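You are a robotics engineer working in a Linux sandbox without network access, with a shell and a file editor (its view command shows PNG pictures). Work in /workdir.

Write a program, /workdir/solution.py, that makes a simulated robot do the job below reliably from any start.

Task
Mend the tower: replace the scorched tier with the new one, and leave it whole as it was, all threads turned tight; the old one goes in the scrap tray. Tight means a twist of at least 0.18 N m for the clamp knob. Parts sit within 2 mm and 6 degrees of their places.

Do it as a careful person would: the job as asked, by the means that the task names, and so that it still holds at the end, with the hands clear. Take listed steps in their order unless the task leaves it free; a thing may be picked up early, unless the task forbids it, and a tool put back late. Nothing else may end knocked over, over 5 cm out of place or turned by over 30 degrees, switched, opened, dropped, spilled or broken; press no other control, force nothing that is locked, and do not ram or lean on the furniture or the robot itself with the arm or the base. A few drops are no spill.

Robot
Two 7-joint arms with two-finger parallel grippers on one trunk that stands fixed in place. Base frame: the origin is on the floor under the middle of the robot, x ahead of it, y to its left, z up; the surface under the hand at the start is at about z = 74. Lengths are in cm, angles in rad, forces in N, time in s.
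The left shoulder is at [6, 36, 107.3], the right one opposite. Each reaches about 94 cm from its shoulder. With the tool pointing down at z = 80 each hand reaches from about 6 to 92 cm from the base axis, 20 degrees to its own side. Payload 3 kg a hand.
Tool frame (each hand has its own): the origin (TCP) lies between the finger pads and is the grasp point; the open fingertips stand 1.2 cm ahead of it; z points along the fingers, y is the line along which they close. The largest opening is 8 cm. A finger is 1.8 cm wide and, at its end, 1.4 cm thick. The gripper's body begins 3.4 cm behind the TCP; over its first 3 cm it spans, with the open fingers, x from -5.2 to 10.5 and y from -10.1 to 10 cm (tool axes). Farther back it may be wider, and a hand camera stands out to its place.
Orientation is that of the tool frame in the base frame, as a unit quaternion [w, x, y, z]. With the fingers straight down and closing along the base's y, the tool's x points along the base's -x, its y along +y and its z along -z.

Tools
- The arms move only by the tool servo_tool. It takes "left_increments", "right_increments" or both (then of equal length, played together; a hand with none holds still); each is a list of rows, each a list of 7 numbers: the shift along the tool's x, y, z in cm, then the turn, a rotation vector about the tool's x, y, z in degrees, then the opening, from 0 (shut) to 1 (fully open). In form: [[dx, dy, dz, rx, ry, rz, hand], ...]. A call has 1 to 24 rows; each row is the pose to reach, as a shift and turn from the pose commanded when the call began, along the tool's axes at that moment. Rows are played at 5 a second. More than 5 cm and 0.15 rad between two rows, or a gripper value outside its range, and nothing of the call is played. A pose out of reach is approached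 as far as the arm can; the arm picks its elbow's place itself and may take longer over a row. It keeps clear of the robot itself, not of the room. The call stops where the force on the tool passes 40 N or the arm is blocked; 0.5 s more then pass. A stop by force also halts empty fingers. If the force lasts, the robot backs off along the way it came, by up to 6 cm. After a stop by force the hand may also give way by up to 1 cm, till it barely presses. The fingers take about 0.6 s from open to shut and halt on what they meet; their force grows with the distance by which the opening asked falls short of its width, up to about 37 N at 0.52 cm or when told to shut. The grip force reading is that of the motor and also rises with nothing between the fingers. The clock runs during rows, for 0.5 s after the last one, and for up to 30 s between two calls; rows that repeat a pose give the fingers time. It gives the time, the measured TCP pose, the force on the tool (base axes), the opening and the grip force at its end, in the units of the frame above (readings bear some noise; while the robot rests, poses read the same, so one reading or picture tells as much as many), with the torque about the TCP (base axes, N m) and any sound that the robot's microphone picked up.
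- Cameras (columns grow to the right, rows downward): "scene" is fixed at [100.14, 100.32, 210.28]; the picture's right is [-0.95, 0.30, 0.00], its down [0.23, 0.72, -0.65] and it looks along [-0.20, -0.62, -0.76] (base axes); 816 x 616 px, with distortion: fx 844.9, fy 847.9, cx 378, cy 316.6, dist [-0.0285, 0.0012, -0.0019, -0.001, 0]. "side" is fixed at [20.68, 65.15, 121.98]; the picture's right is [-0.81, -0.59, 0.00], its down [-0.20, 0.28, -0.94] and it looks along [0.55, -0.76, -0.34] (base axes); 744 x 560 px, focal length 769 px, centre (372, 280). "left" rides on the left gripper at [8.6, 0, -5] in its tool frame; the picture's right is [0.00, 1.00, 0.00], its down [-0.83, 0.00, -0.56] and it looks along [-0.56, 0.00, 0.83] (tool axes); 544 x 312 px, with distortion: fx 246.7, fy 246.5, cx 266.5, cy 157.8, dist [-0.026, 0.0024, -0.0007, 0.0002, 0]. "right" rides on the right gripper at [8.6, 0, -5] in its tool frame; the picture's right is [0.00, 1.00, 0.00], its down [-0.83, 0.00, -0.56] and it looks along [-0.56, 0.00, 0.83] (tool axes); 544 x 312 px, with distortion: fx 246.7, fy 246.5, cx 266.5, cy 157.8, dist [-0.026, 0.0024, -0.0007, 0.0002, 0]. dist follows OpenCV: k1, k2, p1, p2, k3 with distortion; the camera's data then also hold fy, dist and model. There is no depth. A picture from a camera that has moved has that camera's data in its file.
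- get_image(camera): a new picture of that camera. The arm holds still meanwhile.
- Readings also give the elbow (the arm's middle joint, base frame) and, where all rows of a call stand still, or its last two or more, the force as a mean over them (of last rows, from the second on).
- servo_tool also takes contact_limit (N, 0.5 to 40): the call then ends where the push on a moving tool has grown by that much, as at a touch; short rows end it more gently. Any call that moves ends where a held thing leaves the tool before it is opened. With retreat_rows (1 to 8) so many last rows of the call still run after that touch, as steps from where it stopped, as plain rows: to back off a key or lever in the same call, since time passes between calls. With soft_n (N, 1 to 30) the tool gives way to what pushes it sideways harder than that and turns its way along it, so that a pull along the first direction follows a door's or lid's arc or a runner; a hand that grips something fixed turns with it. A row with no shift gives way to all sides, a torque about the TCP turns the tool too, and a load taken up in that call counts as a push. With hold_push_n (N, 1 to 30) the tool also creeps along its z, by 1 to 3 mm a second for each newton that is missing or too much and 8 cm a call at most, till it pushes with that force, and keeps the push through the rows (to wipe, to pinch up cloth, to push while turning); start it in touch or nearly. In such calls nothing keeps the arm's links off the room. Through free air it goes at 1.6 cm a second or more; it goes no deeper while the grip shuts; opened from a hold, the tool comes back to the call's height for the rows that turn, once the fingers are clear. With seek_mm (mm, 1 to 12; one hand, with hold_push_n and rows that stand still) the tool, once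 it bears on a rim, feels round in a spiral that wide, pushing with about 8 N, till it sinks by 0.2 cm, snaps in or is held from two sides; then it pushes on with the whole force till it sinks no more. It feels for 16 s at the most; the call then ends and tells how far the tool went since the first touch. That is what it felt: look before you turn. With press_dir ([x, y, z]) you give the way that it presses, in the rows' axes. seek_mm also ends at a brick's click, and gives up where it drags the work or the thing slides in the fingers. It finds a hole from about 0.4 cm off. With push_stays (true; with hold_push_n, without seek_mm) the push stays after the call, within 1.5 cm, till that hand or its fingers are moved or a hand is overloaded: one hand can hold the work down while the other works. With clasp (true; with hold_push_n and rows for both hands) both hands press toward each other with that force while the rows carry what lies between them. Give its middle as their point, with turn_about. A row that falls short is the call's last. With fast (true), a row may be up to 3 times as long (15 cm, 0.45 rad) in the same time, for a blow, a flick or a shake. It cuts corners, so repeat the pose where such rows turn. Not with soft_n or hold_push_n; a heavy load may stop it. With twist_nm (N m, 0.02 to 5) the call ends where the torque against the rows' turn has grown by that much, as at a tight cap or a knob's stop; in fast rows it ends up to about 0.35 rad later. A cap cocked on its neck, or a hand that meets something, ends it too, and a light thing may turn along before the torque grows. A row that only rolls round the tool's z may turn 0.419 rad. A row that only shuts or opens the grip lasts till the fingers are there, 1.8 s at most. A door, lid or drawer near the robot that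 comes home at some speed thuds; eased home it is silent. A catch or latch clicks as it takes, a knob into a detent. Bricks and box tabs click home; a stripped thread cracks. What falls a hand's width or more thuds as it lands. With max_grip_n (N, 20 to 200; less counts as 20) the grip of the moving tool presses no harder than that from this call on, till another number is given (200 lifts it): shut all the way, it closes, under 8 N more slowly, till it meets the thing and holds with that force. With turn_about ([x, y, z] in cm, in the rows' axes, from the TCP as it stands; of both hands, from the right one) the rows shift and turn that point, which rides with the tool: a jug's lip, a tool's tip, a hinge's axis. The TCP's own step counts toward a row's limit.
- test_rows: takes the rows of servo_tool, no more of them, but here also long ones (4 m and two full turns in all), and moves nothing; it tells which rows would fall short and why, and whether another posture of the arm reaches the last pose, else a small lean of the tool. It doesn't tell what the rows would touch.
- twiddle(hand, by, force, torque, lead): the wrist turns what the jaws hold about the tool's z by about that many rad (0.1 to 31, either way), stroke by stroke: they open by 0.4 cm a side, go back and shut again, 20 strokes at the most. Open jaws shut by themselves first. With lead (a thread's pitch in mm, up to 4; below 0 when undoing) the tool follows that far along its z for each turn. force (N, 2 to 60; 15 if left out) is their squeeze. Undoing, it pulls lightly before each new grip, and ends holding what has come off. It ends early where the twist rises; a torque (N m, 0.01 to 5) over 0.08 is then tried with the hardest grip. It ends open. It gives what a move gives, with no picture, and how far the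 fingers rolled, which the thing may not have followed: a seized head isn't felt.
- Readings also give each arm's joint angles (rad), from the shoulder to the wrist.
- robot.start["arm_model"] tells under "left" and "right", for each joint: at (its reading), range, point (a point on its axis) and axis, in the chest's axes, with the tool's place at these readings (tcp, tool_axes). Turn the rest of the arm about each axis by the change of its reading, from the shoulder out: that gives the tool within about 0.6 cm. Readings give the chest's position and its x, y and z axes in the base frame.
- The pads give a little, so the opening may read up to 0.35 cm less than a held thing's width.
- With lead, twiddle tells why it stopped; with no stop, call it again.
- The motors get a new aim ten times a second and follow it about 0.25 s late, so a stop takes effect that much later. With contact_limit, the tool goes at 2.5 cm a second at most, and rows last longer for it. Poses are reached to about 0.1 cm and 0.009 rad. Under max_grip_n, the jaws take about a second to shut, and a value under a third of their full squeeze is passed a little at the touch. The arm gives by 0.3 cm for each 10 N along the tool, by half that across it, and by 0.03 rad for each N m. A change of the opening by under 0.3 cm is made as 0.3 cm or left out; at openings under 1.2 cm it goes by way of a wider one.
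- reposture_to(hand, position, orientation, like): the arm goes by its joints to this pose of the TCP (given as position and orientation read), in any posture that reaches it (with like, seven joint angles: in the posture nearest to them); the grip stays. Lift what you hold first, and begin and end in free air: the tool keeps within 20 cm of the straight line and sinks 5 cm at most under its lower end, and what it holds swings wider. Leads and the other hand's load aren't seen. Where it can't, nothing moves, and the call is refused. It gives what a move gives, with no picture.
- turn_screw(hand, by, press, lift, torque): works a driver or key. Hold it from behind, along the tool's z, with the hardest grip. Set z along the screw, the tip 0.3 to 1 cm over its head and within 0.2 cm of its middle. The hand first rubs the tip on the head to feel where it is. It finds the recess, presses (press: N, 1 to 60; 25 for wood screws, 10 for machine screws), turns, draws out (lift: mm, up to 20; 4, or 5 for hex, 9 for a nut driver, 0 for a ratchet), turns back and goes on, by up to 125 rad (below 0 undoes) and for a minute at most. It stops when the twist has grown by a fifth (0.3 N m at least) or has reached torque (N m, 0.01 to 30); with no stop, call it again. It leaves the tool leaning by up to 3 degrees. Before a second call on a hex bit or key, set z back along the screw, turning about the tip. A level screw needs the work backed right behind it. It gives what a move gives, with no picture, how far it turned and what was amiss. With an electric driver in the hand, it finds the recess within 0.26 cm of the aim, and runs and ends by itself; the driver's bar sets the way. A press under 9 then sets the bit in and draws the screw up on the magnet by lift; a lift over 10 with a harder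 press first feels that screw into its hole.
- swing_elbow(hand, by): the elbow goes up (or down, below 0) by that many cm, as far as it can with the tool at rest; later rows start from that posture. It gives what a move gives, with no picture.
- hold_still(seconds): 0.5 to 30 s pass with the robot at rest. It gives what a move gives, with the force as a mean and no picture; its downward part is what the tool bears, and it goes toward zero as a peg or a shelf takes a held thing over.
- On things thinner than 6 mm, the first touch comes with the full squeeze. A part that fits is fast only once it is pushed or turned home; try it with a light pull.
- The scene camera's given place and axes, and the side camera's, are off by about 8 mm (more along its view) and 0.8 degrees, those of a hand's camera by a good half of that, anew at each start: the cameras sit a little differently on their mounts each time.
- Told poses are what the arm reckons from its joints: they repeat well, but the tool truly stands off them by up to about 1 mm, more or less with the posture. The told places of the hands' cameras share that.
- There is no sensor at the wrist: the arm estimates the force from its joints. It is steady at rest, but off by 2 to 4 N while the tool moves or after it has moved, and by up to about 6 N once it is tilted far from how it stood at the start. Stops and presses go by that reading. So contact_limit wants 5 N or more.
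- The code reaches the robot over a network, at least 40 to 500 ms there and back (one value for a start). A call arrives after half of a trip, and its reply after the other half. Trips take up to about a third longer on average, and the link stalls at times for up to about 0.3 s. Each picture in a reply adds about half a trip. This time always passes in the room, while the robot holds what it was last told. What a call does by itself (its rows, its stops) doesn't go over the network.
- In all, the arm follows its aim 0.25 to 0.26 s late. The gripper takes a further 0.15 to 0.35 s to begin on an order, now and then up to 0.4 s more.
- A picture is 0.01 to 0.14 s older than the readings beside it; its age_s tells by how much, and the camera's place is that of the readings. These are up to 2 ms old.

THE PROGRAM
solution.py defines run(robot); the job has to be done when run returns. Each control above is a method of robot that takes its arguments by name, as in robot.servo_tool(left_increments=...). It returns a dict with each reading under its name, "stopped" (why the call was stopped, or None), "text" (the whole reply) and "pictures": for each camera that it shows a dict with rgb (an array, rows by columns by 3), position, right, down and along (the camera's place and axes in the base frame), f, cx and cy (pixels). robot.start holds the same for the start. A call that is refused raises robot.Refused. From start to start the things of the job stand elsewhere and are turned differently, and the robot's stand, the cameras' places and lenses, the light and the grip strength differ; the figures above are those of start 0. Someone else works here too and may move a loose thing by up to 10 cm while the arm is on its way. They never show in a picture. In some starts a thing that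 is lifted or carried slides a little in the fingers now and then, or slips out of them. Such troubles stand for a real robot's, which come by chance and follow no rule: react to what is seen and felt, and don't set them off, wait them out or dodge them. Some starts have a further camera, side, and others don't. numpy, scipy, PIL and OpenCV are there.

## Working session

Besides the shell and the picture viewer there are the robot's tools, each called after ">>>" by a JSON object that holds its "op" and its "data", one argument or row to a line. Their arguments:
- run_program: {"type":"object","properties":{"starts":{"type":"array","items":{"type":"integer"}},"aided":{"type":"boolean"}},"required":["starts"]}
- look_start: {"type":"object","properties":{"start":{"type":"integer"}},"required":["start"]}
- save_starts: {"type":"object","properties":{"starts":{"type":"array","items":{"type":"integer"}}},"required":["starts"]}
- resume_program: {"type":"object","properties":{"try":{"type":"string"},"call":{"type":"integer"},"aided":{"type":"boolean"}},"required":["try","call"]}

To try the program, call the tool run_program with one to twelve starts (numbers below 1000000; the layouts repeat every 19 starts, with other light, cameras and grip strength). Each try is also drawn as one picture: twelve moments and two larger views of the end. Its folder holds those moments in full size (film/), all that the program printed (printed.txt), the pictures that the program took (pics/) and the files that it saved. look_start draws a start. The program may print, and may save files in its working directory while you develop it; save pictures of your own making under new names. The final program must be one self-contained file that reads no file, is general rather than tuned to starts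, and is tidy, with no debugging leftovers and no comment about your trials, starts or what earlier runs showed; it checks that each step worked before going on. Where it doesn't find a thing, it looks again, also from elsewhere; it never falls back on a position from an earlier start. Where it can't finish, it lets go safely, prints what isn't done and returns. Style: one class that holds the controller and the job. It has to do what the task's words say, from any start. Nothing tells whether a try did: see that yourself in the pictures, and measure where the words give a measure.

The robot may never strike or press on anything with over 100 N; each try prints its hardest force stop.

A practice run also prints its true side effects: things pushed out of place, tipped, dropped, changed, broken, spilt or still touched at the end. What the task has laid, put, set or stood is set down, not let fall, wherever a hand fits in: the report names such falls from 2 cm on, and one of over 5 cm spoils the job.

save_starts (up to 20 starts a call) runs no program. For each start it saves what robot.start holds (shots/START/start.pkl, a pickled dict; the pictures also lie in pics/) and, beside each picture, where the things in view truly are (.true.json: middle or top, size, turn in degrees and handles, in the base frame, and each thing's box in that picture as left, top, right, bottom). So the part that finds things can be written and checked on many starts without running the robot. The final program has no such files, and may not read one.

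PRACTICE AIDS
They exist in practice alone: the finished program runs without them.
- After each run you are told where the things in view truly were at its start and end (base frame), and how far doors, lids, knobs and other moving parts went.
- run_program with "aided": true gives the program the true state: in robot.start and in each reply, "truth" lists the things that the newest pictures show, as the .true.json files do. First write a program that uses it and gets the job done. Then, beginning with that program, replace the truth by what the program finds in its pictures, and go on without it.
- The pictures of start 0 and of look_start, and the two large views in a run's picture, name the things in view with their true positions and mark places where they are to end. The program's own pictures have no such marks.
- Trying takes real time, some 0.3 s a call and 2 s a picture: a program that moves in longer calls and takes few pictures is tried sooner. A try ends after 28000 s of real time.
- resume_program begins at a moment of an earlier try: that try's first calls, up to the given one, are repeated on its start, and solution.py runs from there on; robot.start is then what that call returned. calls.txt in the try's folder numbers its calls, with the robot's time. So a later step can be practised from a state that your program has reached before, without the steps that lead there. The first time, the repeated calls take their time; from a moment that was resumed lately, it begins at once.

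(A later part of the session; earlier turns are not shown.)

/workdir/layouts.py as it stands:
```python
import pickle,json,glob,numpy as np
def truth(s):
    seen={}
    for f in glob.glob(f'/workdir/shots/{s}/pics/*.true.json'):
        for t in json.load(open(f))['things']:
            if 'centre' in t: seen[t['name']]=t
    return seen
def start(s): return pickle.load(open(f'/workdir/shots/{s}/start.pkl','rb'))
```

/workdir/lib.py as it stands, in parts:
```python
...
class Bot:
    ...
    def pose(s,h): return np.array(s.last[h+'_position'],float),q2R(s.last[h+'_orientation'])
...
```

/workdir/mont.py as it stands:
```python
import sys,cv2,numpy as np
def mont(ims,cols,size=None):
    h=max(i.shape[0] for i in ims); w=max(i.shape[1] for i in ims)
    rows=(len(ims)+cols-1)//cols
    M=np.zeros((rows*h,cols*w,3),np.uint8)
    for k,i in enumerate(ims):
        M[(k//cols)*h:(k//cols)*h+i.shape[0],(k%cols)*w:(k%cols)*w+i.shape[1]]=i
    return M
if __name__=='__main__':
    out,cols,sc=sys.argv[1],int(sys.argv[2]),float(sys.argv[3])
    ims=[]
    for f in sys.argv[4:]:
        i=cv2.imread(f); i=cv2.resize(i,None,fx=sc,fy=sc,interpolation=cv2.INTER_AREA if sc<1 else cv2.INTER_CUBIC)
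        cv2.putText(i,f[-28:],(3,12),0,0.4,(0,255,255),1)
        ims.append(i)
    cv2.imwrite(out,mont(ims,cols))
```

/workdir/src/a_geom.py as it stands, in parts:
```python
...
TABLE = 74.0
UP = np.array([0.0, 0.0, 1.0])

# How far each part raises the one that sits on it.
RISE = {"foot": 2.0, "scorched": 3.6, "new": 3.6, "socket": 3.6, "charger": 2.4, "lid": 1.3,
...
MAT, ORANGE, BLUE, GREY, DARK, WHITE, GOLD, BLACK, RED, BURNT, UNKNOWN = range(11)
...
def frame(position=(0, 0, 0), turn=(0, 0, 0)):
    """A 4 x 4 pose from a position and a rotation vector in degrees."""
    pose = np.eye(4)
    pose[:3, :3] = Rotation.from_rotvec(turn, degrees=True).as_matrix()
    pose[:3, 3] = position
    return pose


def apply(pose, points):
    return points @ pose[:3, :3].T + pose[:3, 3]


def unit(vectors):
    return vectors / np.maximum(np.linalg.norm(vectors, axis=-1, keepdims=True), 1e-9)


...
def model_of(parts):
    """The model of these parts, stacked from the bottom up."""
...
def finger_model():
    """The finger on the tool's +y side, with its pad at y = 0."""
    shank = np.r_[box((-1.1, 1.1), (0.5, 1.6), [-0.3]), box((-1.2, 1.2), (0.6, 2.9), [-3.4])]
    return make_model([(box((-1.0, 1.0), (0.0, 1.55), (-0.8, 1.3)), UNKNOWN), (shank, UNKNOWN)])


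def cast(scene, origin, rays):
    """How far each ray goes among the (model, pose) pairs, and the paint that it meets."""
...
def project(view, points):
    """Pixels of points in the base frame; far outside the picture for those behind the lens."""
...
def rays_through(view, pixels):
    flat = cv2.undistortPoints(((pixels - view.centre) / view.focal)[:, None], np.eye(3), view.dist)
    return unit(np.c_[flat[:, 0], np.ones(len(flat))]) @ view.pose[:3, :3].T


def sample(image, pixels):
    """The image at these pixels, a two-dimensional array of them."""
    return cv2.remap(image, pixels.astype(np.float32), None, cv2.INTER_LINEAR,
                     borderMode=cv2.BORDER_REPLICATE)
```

View /workdir/v/m.png

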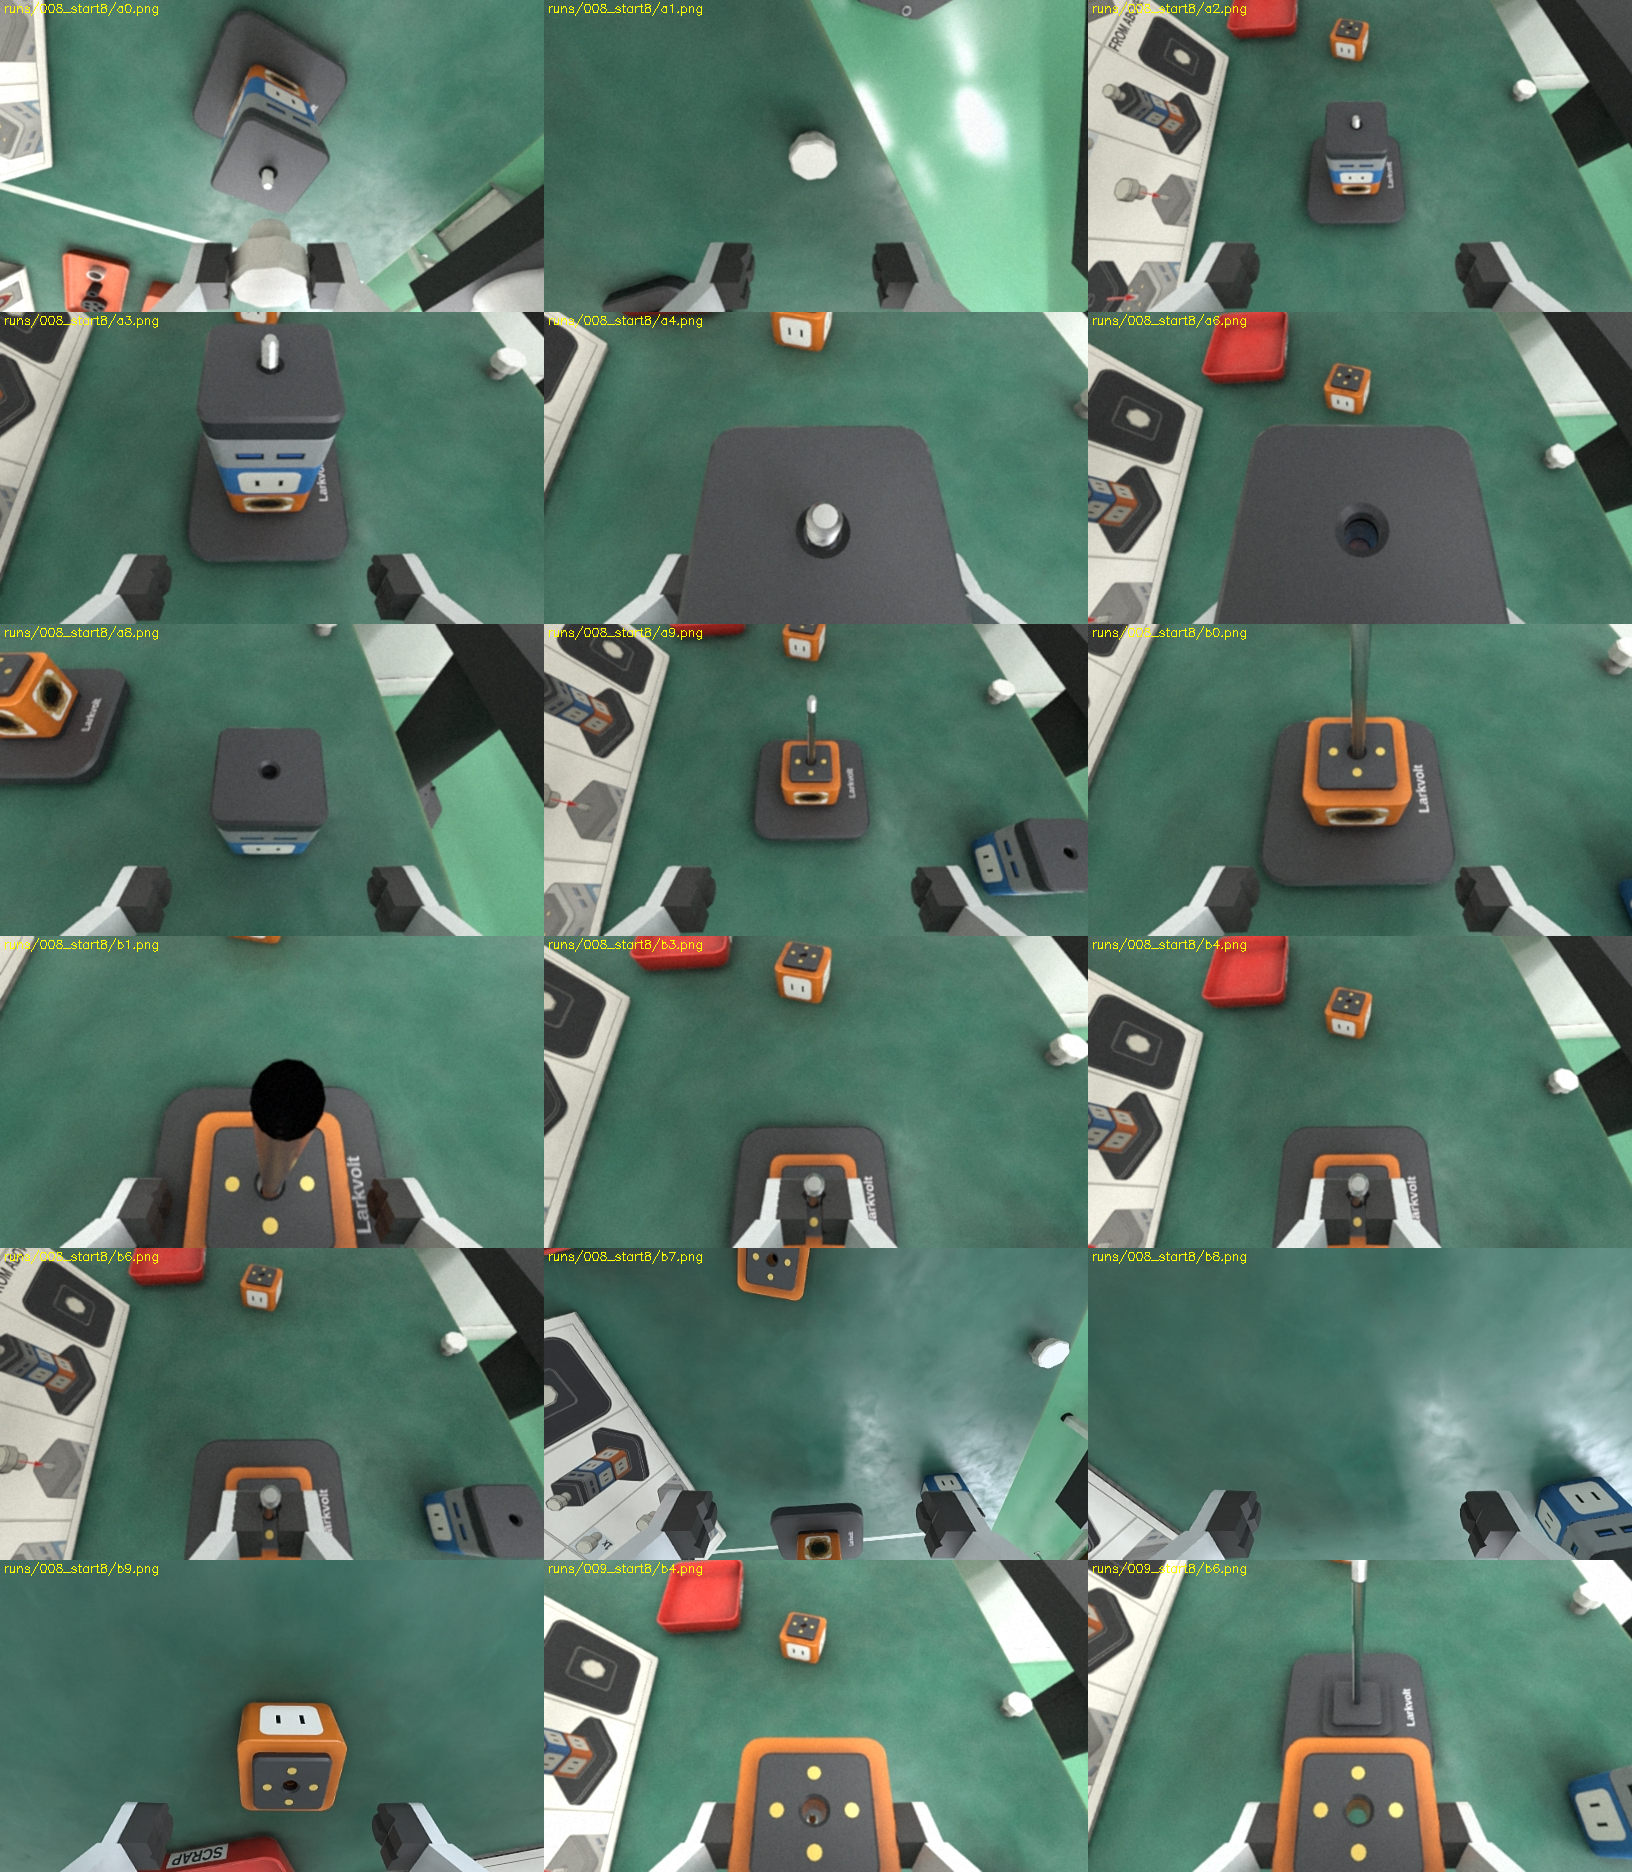

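```bash
cd /workdir; cat > src/b_eye.py <<'EOF'


# Each paint's brightness, redness and blueness against the mat's, and how much they vary.
TONES = np.array([[0.00, 0.03, 0.01, 0.50, 0.12, 0.06],
                  [0.15, 1.05, -0.55, 0.55, 0.25, 0.35],
                  [0.15, -0.15, 0.55, 0.50, 0.35, 0.17],
                  [0.35, 0.38, 0.15, 0.35, 0.09, 0.08],
                  [-0.25, 0.42, 0.15, 0.35, 0.09, 0.07],
                  [0.75, 0.43, 0.10, 0.35, 0.08, 0.08],
                  [0.55, 0.52, -0.35, 0.35, 0.12, 0.25],
                  [-0.90, 0.45, 0.12, 0.60, 0.20, 0.15],
                  [0.00, 1.45, 0.04, 0.45, 0.22, 0.10],
                  [0.00, 0.55, -0.05, 0.90, 0.18, 0.22]], np.float32)
RESTING = (5.0, 5.0, 0.01, 0.03, 0.03, 30.0)


def make_view(picture, mount, blinds):
    """A picture with its camera, corrected by the mount's error, and how like each paint it is."""
    told = frame(picture["position"])
    told[:3, :3] = Rotation.from_matrix(np.c_[picture["right"], picture["down"], picture["along"]]).as_matrix()
    rgb = picture["rgb"].astype(np.float32)
    view = SimpleNamespace(pose=told @ mount, blinds=blinds, rgb=rgb, size=np.array(rgb.shape[1::-1]),
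                           dist=np.array(picture.get("dist", np.zeros(5)), float),
                           centre=np.array([picture["cx"], picture["cy"]]),
                           focal=np.array([picture["f"], picture.get("fy", picture["f"])]))
    logs = np.log(cv2.GaussianBlur(rgb, (0, 0), 0.6) + 10)
    tone = np.dstack([logs.mean(2), logs[..., 0] - logs[..., 1], logs[..., 2] - logs[..., 1]])
    green = (rgb[..., 1] > 1.2 * rgb[..., 0]) & (rgb[..., 1] > rgb[..., 2])
    probes = project(view, GRID[::4, ::4].reshape(-1, 3))
    columns, rows = probes[in_picture(view, probes)].astype(int).T
    mat = tone[rows, columns][green[rows, columns]]
    tone -= np.median(mat if len(mat) > 8 else tone[green] if green.any() else tone[0], axis=0)
    distance = (((tone[:, :, None] - TONES[:, :3]) / TONES[:, 3:]) ** 2).sum(3)
    view.like = np.ascontiguousarray(1 / (1 + (distance / 5) ** 2).transpose(2, 0, 1))
    return view


def in_picture(view, pixels, border=2):
    return ((pixels > border) & (pixels < view.size - 1 - border)).all(-1)


def visible_edges(view, model, pose, others):
    """The model's edge points between two paints, their normals in the picture and those paints."""
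    eye, turn = view.pose[:3, 3], pose[:3, :3].T
    points = apply(pose, model.edges[:, :3])
    pixels = project(view, points)
    facing = np.einsum("nkd,nd->nk", model.edges[:, 6:].reshape(-1, 2, 3) @ turn, points - eye)
    keep = np.flatnonzero(in_picture(view, pixels, 4) & (facing.min(1) < 0))
    if not len(keep):
        return np.zeros((0, 3)), np.zeros((0, 2)), np.zeros((0, 2), int)
    points, pixels = points[keep], pixels[keep]
    normals = unit(project(view, points + 0.01 * model.edges[keep, 3:6] @ turn) - pixels)[:, ::-1] * (1, -1)
    beside = pixels[:, None] + np.array([-2.0, -0.1, 0.1, 2.0])[:, None] * normals[:, None]
    depths, paints = cast([(model, pose), *others, *view.blinds], eye, rays_through(view, beside.reshape(-1, 2)))
    depths, paints = depths.reshape(-1, 4), paints.reshape(-1, 4)
    good = ((paints[:, 0] == paints[:, 1]) & (paints[:, 1] != paints[:, 2]) & (paints[:, 2] == paints[:, 3])
            & (paints != UNKNOWN).all(1)
            & (np.abs(depths[:, 1:3].min(1) - np.linalg.norm(points - eye, axis=1)) < 0.25))
    return model.edges[keep[good], :3], normals[good], paints[good, 1:3]


def match_edges(view, pixels, normals, paints, reach):
    """How far along its normal each edge lies in the picture, and how well the paints fit there."""
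    steps = np.arange(-reach - 2.5, reach + 2.6, 0.5)
    lines = pixels[:, None] + steps[:, None] * normals[:, None]
    tangents = normals[:, None, ::-1] * (1, -1)
    colours = sum(sample(view.rgb, lines + k * tangents) for k in (-1, 0, 1)) / 3
    slope = np.linalg.norm(ndimage.gaussian_filter1d(colours, 1.4, axis=1, order=1), axis=2)
    like, rows = np.array([sample(layer, lines) for layer in view.like]), np.arange(len(pixels))
    fitting = np.sqrt(like[paints[:, 0], rows, :-10] * like[paints[:, 1], rows, 10:])
    before, here, after = slope[:, 4:-6], slope[:, 5:-5], slope[:, 6:-4]
    worth = fitting * here / (here + 4) * (here >= before) * (here > after)
    best = np.argmax(worth / (1 + (steps[5:-5] / reach) ** 2), axis=1)
    shift = (before - after) / np.minimum(2 * (before + after - 2 * here), -1e-6)
    return steps[5 + best] + 0.5 * np.clip(shift[rows, best], -0.5, 0.5), worth[rows, best]


def fit(views, model, pose, others=(), slack=RESTING, axes=np.eye(3), mount_slack=0.0, reaches=(9, 5, 3, 2)):
    """Pull the model's edges onto those in the views.

    slack is how far the pose may be off along and about the axes, mount_slack the same for the
    camera on its mount. Gives the pose, the mount's error, the number of edge points in sight
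    and the share of them that the pictures bear out.
    """
    slack = np.r_[slack, np.broadcast_to(mount_slack, 6)]
    free, pivot = np.flatnonzero(slack), frame(apply(pose, model.centre))
    pivot[:3, :3] = axes
    local, change = np.linalg.inv(pivot) @ pose, np.zeros(12)

    def moved(by):
        mount = frame(by[6:9], by[9:])
        return (pivot @ frame(by[:3], by[3:6]) @ local, mount,
                [SimpleNamespace(**{**vars(view), "pose": view.pose @ mount}) for view in views])

    def positions(by):
        place, _, cameras = moved(by)
        return np.concatenate([(project(view, apply(place, points)) * normals).sum(1)
                               for view, (points, normals, _) in zip(cameras, edges)])

    for reach in reaches:
        place, mount, cameras = moved(change)
        edges = [visible_edges(view, model, place, others) for view in cameras]
        found = [match_edges(view, project(view, apply(place, points)), normals, paints, reach)
                 for view, (points, normals, paints) in zip(cameras, edges) if len(points)]
        if not found:
            return SimpleNamespace(pose=pose, mount=np.eye(4), count=0, support=0.0)
        misses, worth = np.concatenate(found, axis=1)
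        start = positions(change)
        slopes = np.array([positions(change + 1e-3 * np.eye(12)[k]) - start for k in free]).T * 1e3
        step = np.zeros(len(free))
        for scale in np.linspace(reach / 2, reach / 4, 5):
            weights = worth / (1 + ((misses - slopes @ step) / scale) ** 2) ** 2 / max(1, reach / 3) ** 2
            step = np.linalg.solve((slopes.T * weights) @ slopes + np.diag(slack[free] ** -2),
                                   (slopes.T * weights) @ misses - change[free] / slack[free] ** 2)
        change[free] += step
    place, mount, _ = moved(change)
    borne = (np.abs(misses - slopes @ step) < 1.0) & (worth > 0.15)
    return SimpleNamespace(pose=place, mount=mount, count=len(borne), support=borne.mean())


def likeness(view, model, pose, places, blur, clear):
    """How well the paints fit the model, turned as in the pose, at each of these places."""
    points, normals, paints = (values[:150] for values in model.skin)
    points, normals = apply(pose, points), normals @ pose[:3, :3].T
    low, high = apply(pose, model.corners).min(0), apply(pose, model.corners).max(0)
    around = np.exp(2j * np.pi * np.arange(16) / 16) * (np.linalg.norm((high - low)[:2]) / 2 + 0.5)
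    ring = np.c_[around.real, around.imag, np.zeros(16)] + np.r_[(low + high)[:2] / 2, low[2]]
    spots = places[:, None] + np.r_[points, ring]
    pixels = project(view, spots)
    seen = in_picture(view, pixels) * sample(clear, pixels)
    facing = np.maximum((unit(view.pose[:3, 3] - spots[:, :len(points)]) * normals).sum(2), 0)
    like, share = np.zeros(pixels.shape[:2]), np.zeros(len(points))
    paints = np.r_[paints, np.full(16, MAT)]
    for paint in np.unique(paints):
        like[:, paints == paint] = sample(blur[paint], pixels[:, paints == paint])
        share[paints[:-16] == paint] = np.sum(paints == paint) ** -0.5
    facing *= share
    skin = ((like[:, :-16] - 0.4) * seen[:, :-16] * facing).sum(1) / (facing.sum(1) + 1e-6)
    return skin + 0.3 * ((like[:, -16:] - 0.8) * seen[:, -16:]).mean(1)


def search(views, model, poses, places, others, count=5):
    """The likeliest poses of the model, each one of these poses shifted to one of these places."""
    scores = np.zeros((len(poses), len(places)))
    for view in views:
        blur = [cv2.GaussianBlur(layer, (0, 0), 1.5) for layer in view.like]
        clear = np.ones(view.like.shape[1:], np.float32)
        for blind, place in view.blinds:
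            cv2.fillConvexPoly(clear, cv2.convexHull(project(view, apply(place, blind.corners)).astype(np.int32)), 0)
        scores += [likeness(view, model, pose, places, blur, clear) for pose in poses]
    fits = []
    for _ in range(count):
        k, spot = np.unravel_index(np.argmax(scores), scores.shape)
        if scores[k, spot] < 0:
            break
        fits.append(fit(views, model, frame(places[spot]) @ poses[k], others))
        distance = np.linalg.norm(places - places[spot], axis=1)
        scores[k, distance < 4] = -1
        scores[:, distance < 4] -= 0.02 * len(views)
    return fits
EOF
python3 - <<'EOF'
import re
s=open('/workdir/src/a_geom.py').read()
s=s.replace('''UP = np.array([0.0, 0.0, 1.0])
''','''UP = np.array([0.0, 0.0, 1.0])
GRID = np.stack(np.meshgrid(np.arange(36.0, 96), np.arange(-42.0, 40), TABLE, indexing="ij"), -1)[:, :, 0]
''')
open('/workdir/src/a_geom.py','w').write(s)
EOF
cat > vis.py <<'EOF'
import pickle,time,sys
exec(open('/workdir/src/a_geom.py').read());exec(open('/workdir/src/b_eye.py').read())
from layouts import truth,start
np.set_printoptions(precision=2,suppress=True,linewidth=200)
FULL=('foot','scorched','socket','charger','lid','knob')
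def tpose(t): return frame([*t['centre'][:2],t['foot_top_z'][0]],t['yaw']*UP)
def toolpose(r,h):
    T=frame(r[h+'_position']);q=r[h+'_orientation'];T[:3,:3]=Rotation.from_quat([*q[1:],q[0]]).as_matrix();return T
def fingers(r,h):
    T=toolpose(r,h);o=r[h+'_opening']/2
    return [(finger_model(),T@frame(turn=a*UP)@frame((0,o,0))) for a in(0,180)]
def load(f,h='left',mount=np.eye(4)):
    p=pickle.load(open(f,'rb'));v=make_view(p,mount,fingers(p['readings'],h));v.tool=toolpose(p['readings'],h)
    v.truth={t['name']:t for t in (p['truth'] or []) if 'centre' in t};return v
def draw(v,items,sc=3,crop=True,mount=np.eye(4)):
    v=SimpleNamespace(**{**vars(v),'pose':v.pose@mount})
    im=cv2.resize(v.rgb[...,::-1].astype(np.uint8),None,fx=sc,fy=sc,interpolation=cv2.INTER_CUBIC);allp=[]
    for k,(m,T) in enumerate(items):
        P,N,pa=visible_edges(v,m,T,items[:k]+items[k+1:])
        if not len(P): continue
        px=project(v,apply(T,P));d,w=match_edges(v,px,N,pa,2);allp.append(px)
        for p,dd,ww in zip(px,d,w):
            c=(0,255,0) if abs(dd)<1 and ww>.15 else (0,0,255) if ww>.15 else (255,0,255)
            cv2.circle(im,tuple(int(x) for x in ((p+.5)*sc-.5)*16),16,c,-1,cv2.LINE_AA,4)
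    if crop and allp:
        a=np.vstack(allp);lo=np.maximum(a.min(0)-10,0).astype(int)*sc;hi=(a.max(0)+10).astype(int)*sc;im=im[lo[1]:hi[1],lo[0]:hi[0]]
    return im
def yaw(T): return np.degrees(np.arctan2(T[1,0],T[0,0]))
def desc(T): return '%.2f %.2f %.2f y%.1f t%.1f'%(*T[:3,3],yaw(T),np.degrees(np.arccos(min(1,T[2,2]))))
from mont import mont
EOF
cat > t1.py <<'EOF'
from vis import *
ims=[]
for f,parts,nm,h in [('004_start8/k0',FULL,'tower foot','left'),('004_start8/k1',FULL,'tower foot','left'),('004_start8/k2',FULL,'tower foot','left'),('008_start8/a0',FULL[:5],'tower foot','left'),('008_start8/a3',FULL[:5],'tower foot','left'),('008_start8/b0',FULL[:2],'tower foot','left'),('008_start8/b9',('new',),'new tier','right'),('008_start8/a1',('knob',),'clamp knob','left'),('008_start8/a8',FULL[2:5],'socket tier','left')]:
    v=load('runs/'+f+'.pkl',h);m=model_of(parts);T=tpose(v.truth[nm]);t=time.time()
    r=fit([v],m,T,slack=(2,2,2,2,2,10),reaches=(14,9,5,3,2));print(f,desc(T),'|',desc(r.pose),r.count,round(r.support,2),'%.2f'%(time.time()-t))
    ims.append(draw(v,[(m,r.pose)],3)[:640,:560])
cv2.imwrite('v/m.png',mont(ims,3))
EOF
python3 t1.py
```

```text
004_start8/k0 64.80 20.10 74.00 y-94.0 t0.0 | 64.74 20.29 74.41 y-95.5 t0.7 324 0.68 0.54
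004_start8/k1 64.80 20.10 74.00 y-94.0 t0.0 | 64.80 20.32 74.40 y-94.6 t1.3 388 0.57 0.21
004_start8/k2 64.80 20.10 74.00 y-94.0 t0.0 | 64.82 20.29 74.24 y-94.3 t1.0 364 0.54 0.27
008_start8/a0 64.80 20.10 74.00 y-94.0 t0.0 | 64.40 20.29 74.43 y-94.2 t1.4 268 0.71 0.56
008_start8/a3 64.80 20.10 74.00 y-94.0 t0.0 | 64.50 20.43 74.27 y-93.4 t0.1 351 0.7 0.32
008_start8/b0 64.80 20.10 74.00 y-94.0 t0.0 | 64.54 20.44 74.28 y-93.5 t1.0 318 0.76 0.15
008_start8/b9 64.00 -4.80 74.00 y-19.0 t0.0 | 63.80 -4.33 74.60 y-19.9 t1.2 209 0.75 0.03
008_start8/a1 38.00 8.10 74.00 y24.0 t0.0 | 37.85 8.11 74.44 y26.2 t0.1 38 0.89 0.01
008_start8/a8 46.00 30.10 74.00 y-94.0 t0.0 | 45.81 30.50 74.29 y-94.6 t0.8 157 0.82 0.21
```

View /workdir/v/m.png

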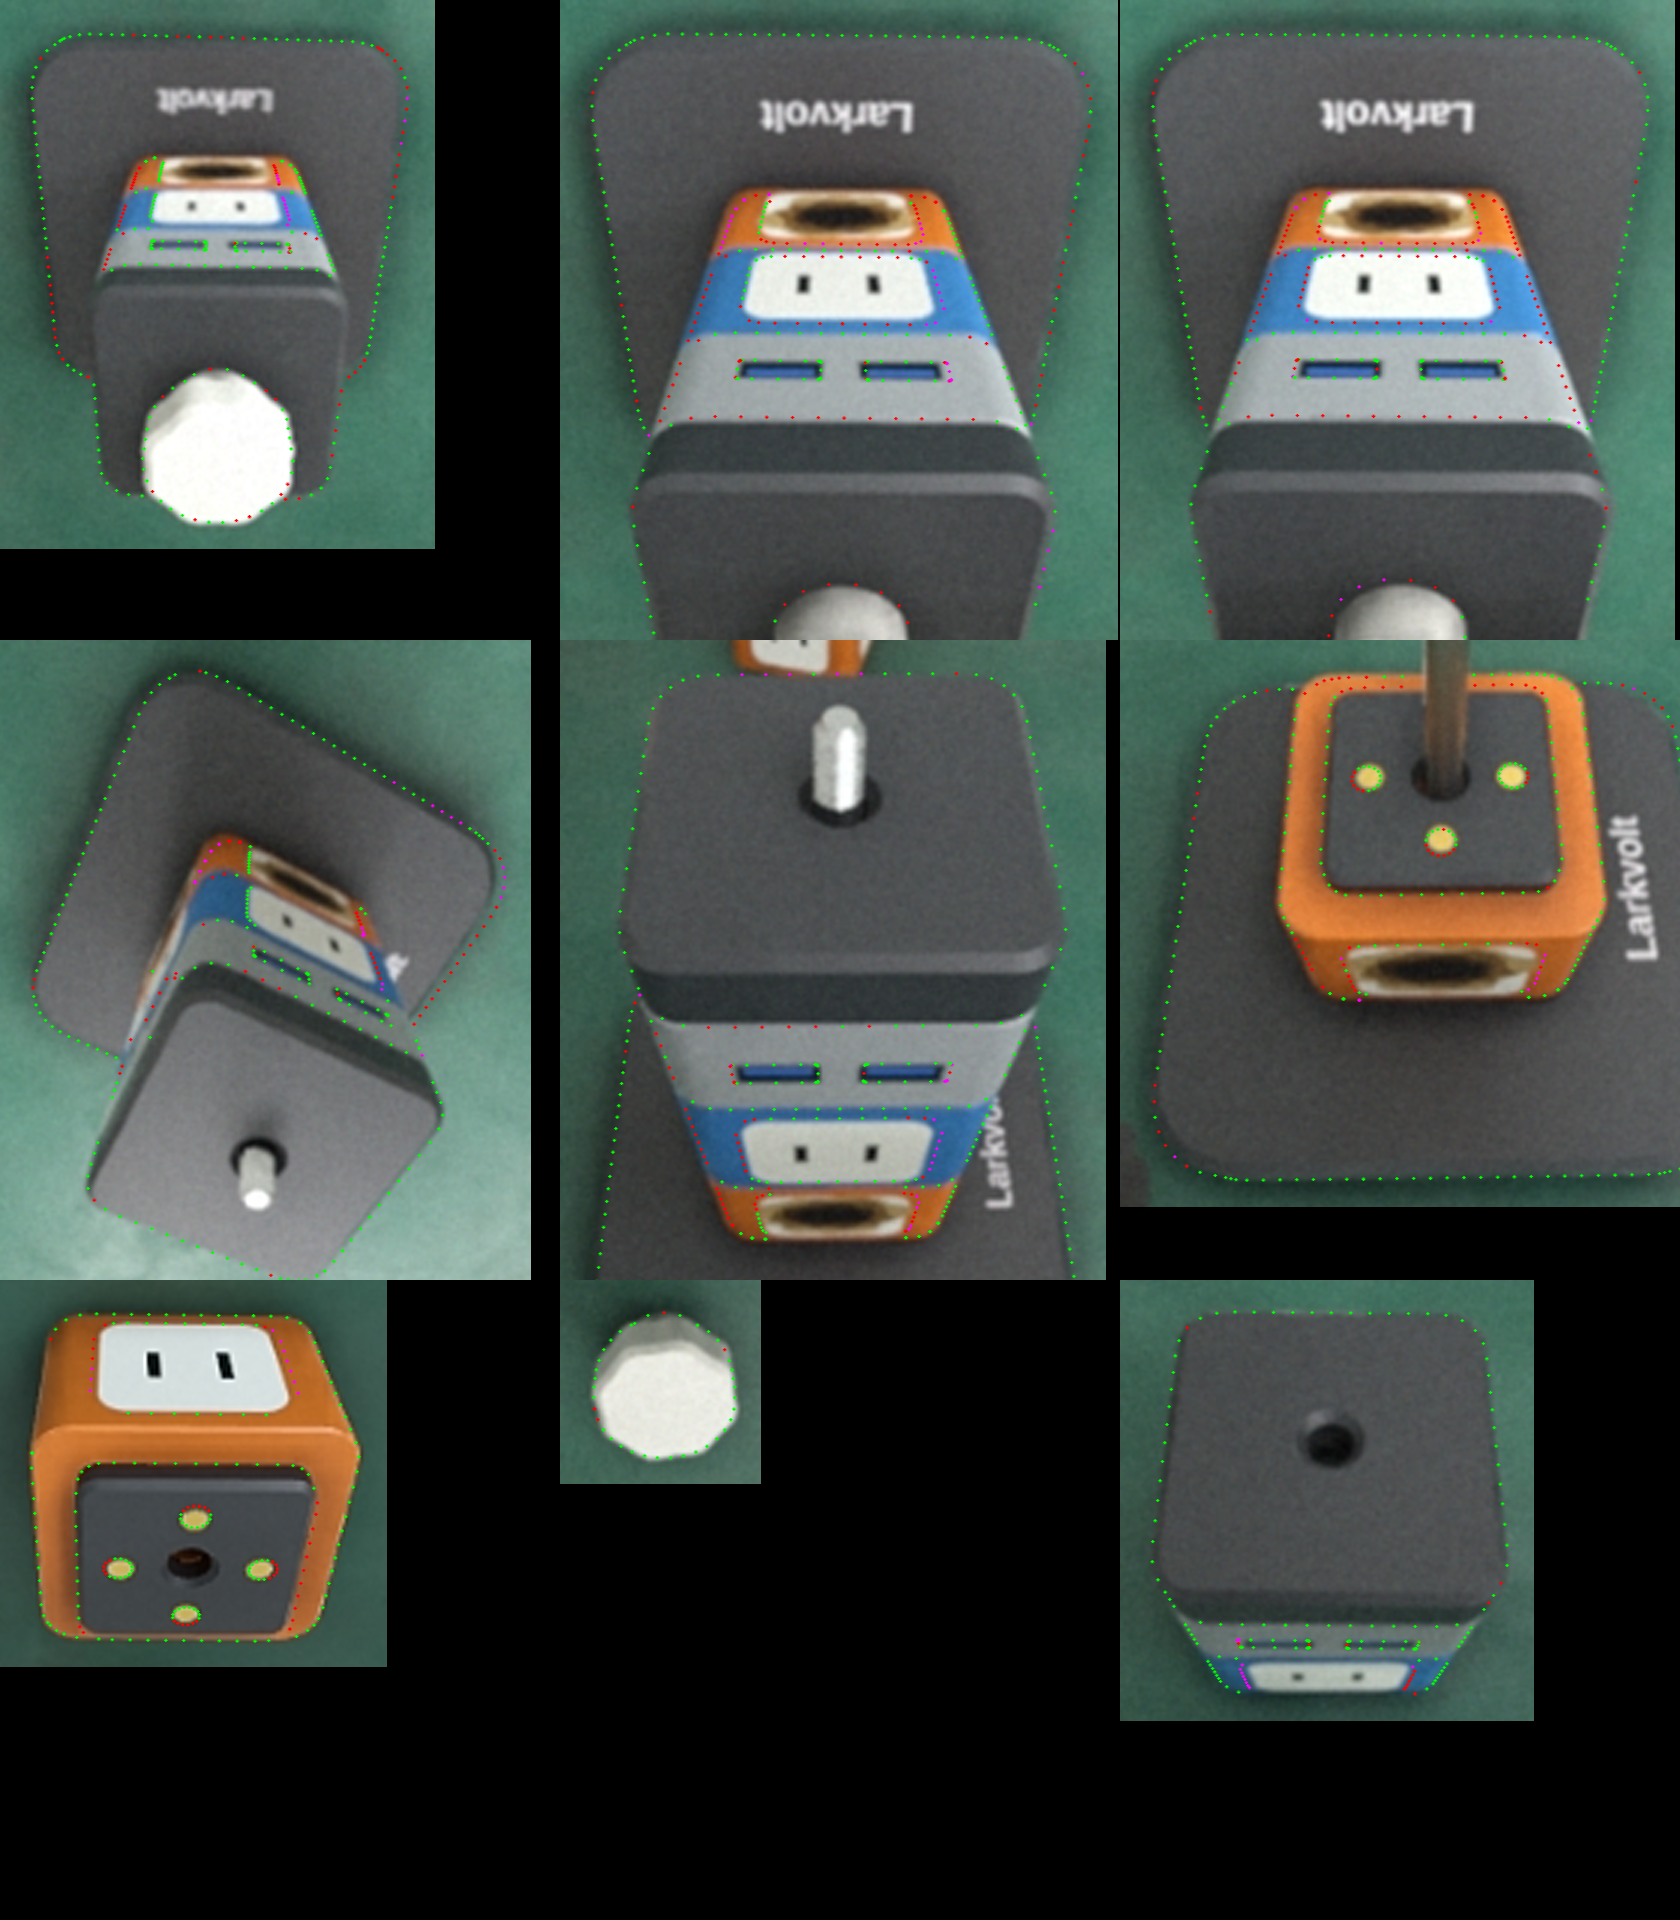

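```bash
cd /workdir; cat > dims.py <<'EOF'
from vis import *
L=[('004_start8/k0',FULL,'tower foot','left'),('004_start8/k1',FULL,'tower foot','left'),('008_start8/a0',FULL[:5],'tower foot','left'),('008_start8/a2',FULL[:5],'tower foot','left'),('008_start8/a3',FULL[:5],'tower foot','left'),('008_start8/a4',FULL[:5],'tower foot','left'),('008_start8/a9',FULL[:2],'tower foot','left'),('008_start8/b0',FULL[:2],'tower foot','left'),('008_start8/b9',('new',),'new tier','right'),('008_start8/a1',('knob',),'clamp knob','left'),('008_start8/a8',FULL[2:5],'socket tier','left'),('009_start8/c1',FULL[2:5],'socket tier','left'),('009_start8/b4',('scorched',),'scorched tier','left'),('009_start8/b8',FULL[:1],'tower foot','left'),('009_start8/c3',('knob',),'clamp knob','left'),('009_start8/b4',('tray',),'scrap tray','left'),('008_start8/a6',('tray',),'scrap tray','left'),('008_start8/a6',('new',),'new tier','left')]
V=[]
for f,parts,nm,h in L:
    v=load('runs/'+f+'.pkl',h)
    if nm not in v.truth: print('no',f,nm);continue
    T=frame((-.15,.3,.35))@tpose(v.truth[nm])
    r=fit([v],model_of(parts),T,slack=(1,1,.3,1,1,10),reaches=(14,9,5,3,2));V.append([v,parts,r.pose,T,f]);print(f,r.count,r.support)
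def cost(upd=False,only=None):
    model_of.cache_clear();c=0
    for e in V:
        v,parts,T,T0,f=e
        if only and not set(only)&set(parts): continue
        m=model_of(parts)
        T=fit([v],m,T,slack=(.3,.3,.1,.5,.5,3),reaches=(4,2)).pose
        if upd:e[2]=T
        P,N,pa=visible_edges(v,m,T,[]);d,w=match_edges(v,project(v,apply(T,P)),N,pa,5)
        c+=(np.log(1+(d/.6)**2)*w).sum()/w.sum()*len(P)**.3
    return c
tier=('new','scorched','socket')
plan=[('pw',.1,tier),('dotr',.02,tier),('dot',.03,tier),('ph',.08,tier),('pz',.08,tier),('boss',.04,tier),('usb',.04,['charger']),('usbw',.04,['charger']),('usbh',.03,['charger']),('usbz',.05,['charger']),('rad',.1,None),('bossr',.1,tier),('pr',.1,tier),('ch',.07,tier),('lch',.07,['lid']),('fr',.15,['foot']),('ft',.15,['foot']),('fch',.1,['foot']),('neck',.07,['knob']),('neckh',.1,['knob']),('head',.03,['knob']),('kch',.07,['knob']),('trayr',.25,['tray']),('trayb',.2,['tray'])]
for rnd in range(2):
  for k,st,only in plan:
    st=st/(1+rnd);b=cost(False,only)
    for sg in(1,-1):
        ok=False
        for _ in range(5):
            D[k]+=sg*st
            try:c=cost(False,only) if D[k]>=0 else 1e9
            except Exception: c=1e9
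            if c<b:b=c;ok=True
            else: D[k]-=sg*st;break
        if ok:break
    cost(True,only)
  print({k:round(v,3) for k,v in D.items()},cost(),flush=True)
ims=[draw(v,[(model_of(p),T)],3)[:500,:480] for v,p,T,_,f in V]
cv2.imwrite('v/m.png',mont(ims[1::2]+ims[-2:-1]+ims[8:9]+ims[12:13],4))
for v,p,T,T0,f in V:
    r=fit([v],model_of(p),T,slack=(.3,.3,.1,.5,.5,3),reaches=(2,2));print(f,p[0],r.count,round(r.support,2),desc(T0),'|',desc(T))
EOF
OMP_NUM_THREADS=1 timeout 570 python3 dims.py
```

```text
004_start8/k0 323 0.6873065015479877
004_start8/k1 388 0.5670103092783505
008_start8/a0 267 0.7340823970037453
008_start8/a2 307 0.7882736156351792
008_start8/a3 351 0.6951566951566952
008_start8/a4 32 0.9375
008_start8/a9 326 0.8159509202453987
008_start8/b0 320 0.7625
008_start8/b9 209 0.7607655502392344
008_start8/a1 38 0.868421052631579
008_start8/a8 157 0.8407643312101911
009_start8/c1 164 0.8353658536585366
009_start8/b4 62 0.8225806451612904
009_start8/b8 130 0.8846153846153846
009_start8/c3 40 0.95
009_start8/b4 110 0.8909090909090909
008_start8/a6 108 0.8981481481481481
008_start8/a6 216 0.9305555555555556
{'half': 2.7, 'rad': 0.7, 'ch': 0.1, 'boss': 1.91, 'bossr': 0.35, 'dot': 1.19, 'dotr': 0.23, 'hole': 0.52, 'pw': 1.65, 'ph': 1.37, 'pz': 1.72, 'pr': 0.45, 'usb': 0.87, 'usbw': 0.58, 'usbh': 0.24, 'usbz': 1.1, 'lch': 0.27, 'lhole': 0.55, 'fr': 1.9, 'ft': 1.5, 'fch': 0.3, 'fh': 6.0, 'neck': 0.95, 'neckh': 1.2, 'head': 1.47, 'kch': 0.2, 'trayr': 1.15, 'trayb': 0.7} 32.58925839352851
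{'half': 2.7, 'rad': 0.7, 'ch': 0.1, 'boss': 1.91, 'bossr': 0.4, 'dot': 1.19, 'dotr': 0.23, 'hole': 0.52, 'pw': 1.65, 'ph': 1.37, 'pz': 1.72, 'pr': 0.5, 'usb': 0.89, 'usbw': 0.6, 'usbh': 0.225, 'usbz': 1.075, 'lch': 0.27, 'lhole': 0.55, 'fr': 1.975, 'ft': 1.5, 'fch': 0.3, 'fh': 6.0, 'neck': 0.915, 'neckh': 1.25, 'head': 1.485, 'kch': 0.2, 'trayr': 1.4, 'trayb': 0.7} 31.56374990506325
004_start8/k0 foot 336 0.88 64.65 20.40 74.35 y-94.0 t0.0 | 64.68 20.23 74.41 y-94.3 t0.3
004_start8/k1 foot 370 0.82 64.65 20.40 74.35 y-94.0 t0.0 | 64.60 20.24 74.44 y-94.4 t0.3
008_start8/a0 foot 285 0.89 64.65 20.40 74.35 y-94.0 t0.0 | 64.59 20.22 74.53 y-94.0 t0.9
008_start8/a2 foot 317 0.89 64.65 20.40 74.35 y-94.0 t0.0 | 64.53 20.42 74.20 y-93.5 t0.2
008_start8/a3 foot 347 0.88 64.65 20.40 74.35 y-94.0 t0.0 | 64.55 20.45 74.31 y-93.5 t0.3
008_start8/a4 foot 32 0.88 64.65 20.40 74.35 y-94.0 t0.0 | 64.39 20.37 74.36 y-93.5 t0.6
008_start8/a9 foot 310 0.8 64.65 20.40 74.35 y-94.0 t0.0 | 64.61 20.58 74.39 y-93.7 t0.4
008_start8/b0 foot 291 0.85 64.65 20.40 74.35 y-94.0 t0.0 | 64.59 20.44 74.35 y-93.7 t0.4
008_start8/b9 new 206 0.95 63.85 -4.50 74.35 y-19.0 t0.0 | 63.81 -4.35 74.58 y-19.9 t1.1
008_start8/a1 knob 37 0.92 37.85 8.40 74.35 y24.0 t0.0 | 37.84 8.11 74.43 y29.8 t0.1
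008_start8/a8 socket 128 0.98 45.85 30.40 74.35 y-94.0 t0.0 | 45.81 30.42 74.33 y-94.4 t0.3
009_start8/c1 socket 182 0.99 45.85 30.40 74.35 y-94.0 t0.0 | 45.82 30.41 74.33 y-94.3 t0.3
009_start8/b4 scorched 60 1.0 64.65 20.50 90.15 y-94.0 t0.0 | 64.56 20.52 90.12 y-94.4 t0.5
009_start8/b8 foot 125 0.96 64.65 20.40 74.35 y-94.0 t0.0 | 64.63 21.00 74.67 y-93.9 t3.5
009_start8/c3 knob 40 0.95 37.85 8.40 74.35 y24.0 t0.0 | 37.78 8.05 74.49 y29.0 t0.1
009_start8/b4 tray 81 0.98 79.35 -15.70 74.35 y-90.0 t0.0 | 79.11 -15.19 74.43 y-90.3 t0.1
008_start8/a6 tray 80 0.99 79.35 -15.70 74.35 y-90.0 t0.0 | 79.11 -15.26 74.41 y-90.2 t0.3
008_start8/a6 new 217 0.95 63.85 -4.50 74.35 y-19.0 t0.0 | 63.79 -4.45 74.19 y-19.6 t0.9
```

```bash
cd /workdir; ls src; wc -l src/*
```

```text
a_geom.py
b_eye.py
  205 src/a_geom.py
  160 src/b_eye.py
  365 total
```

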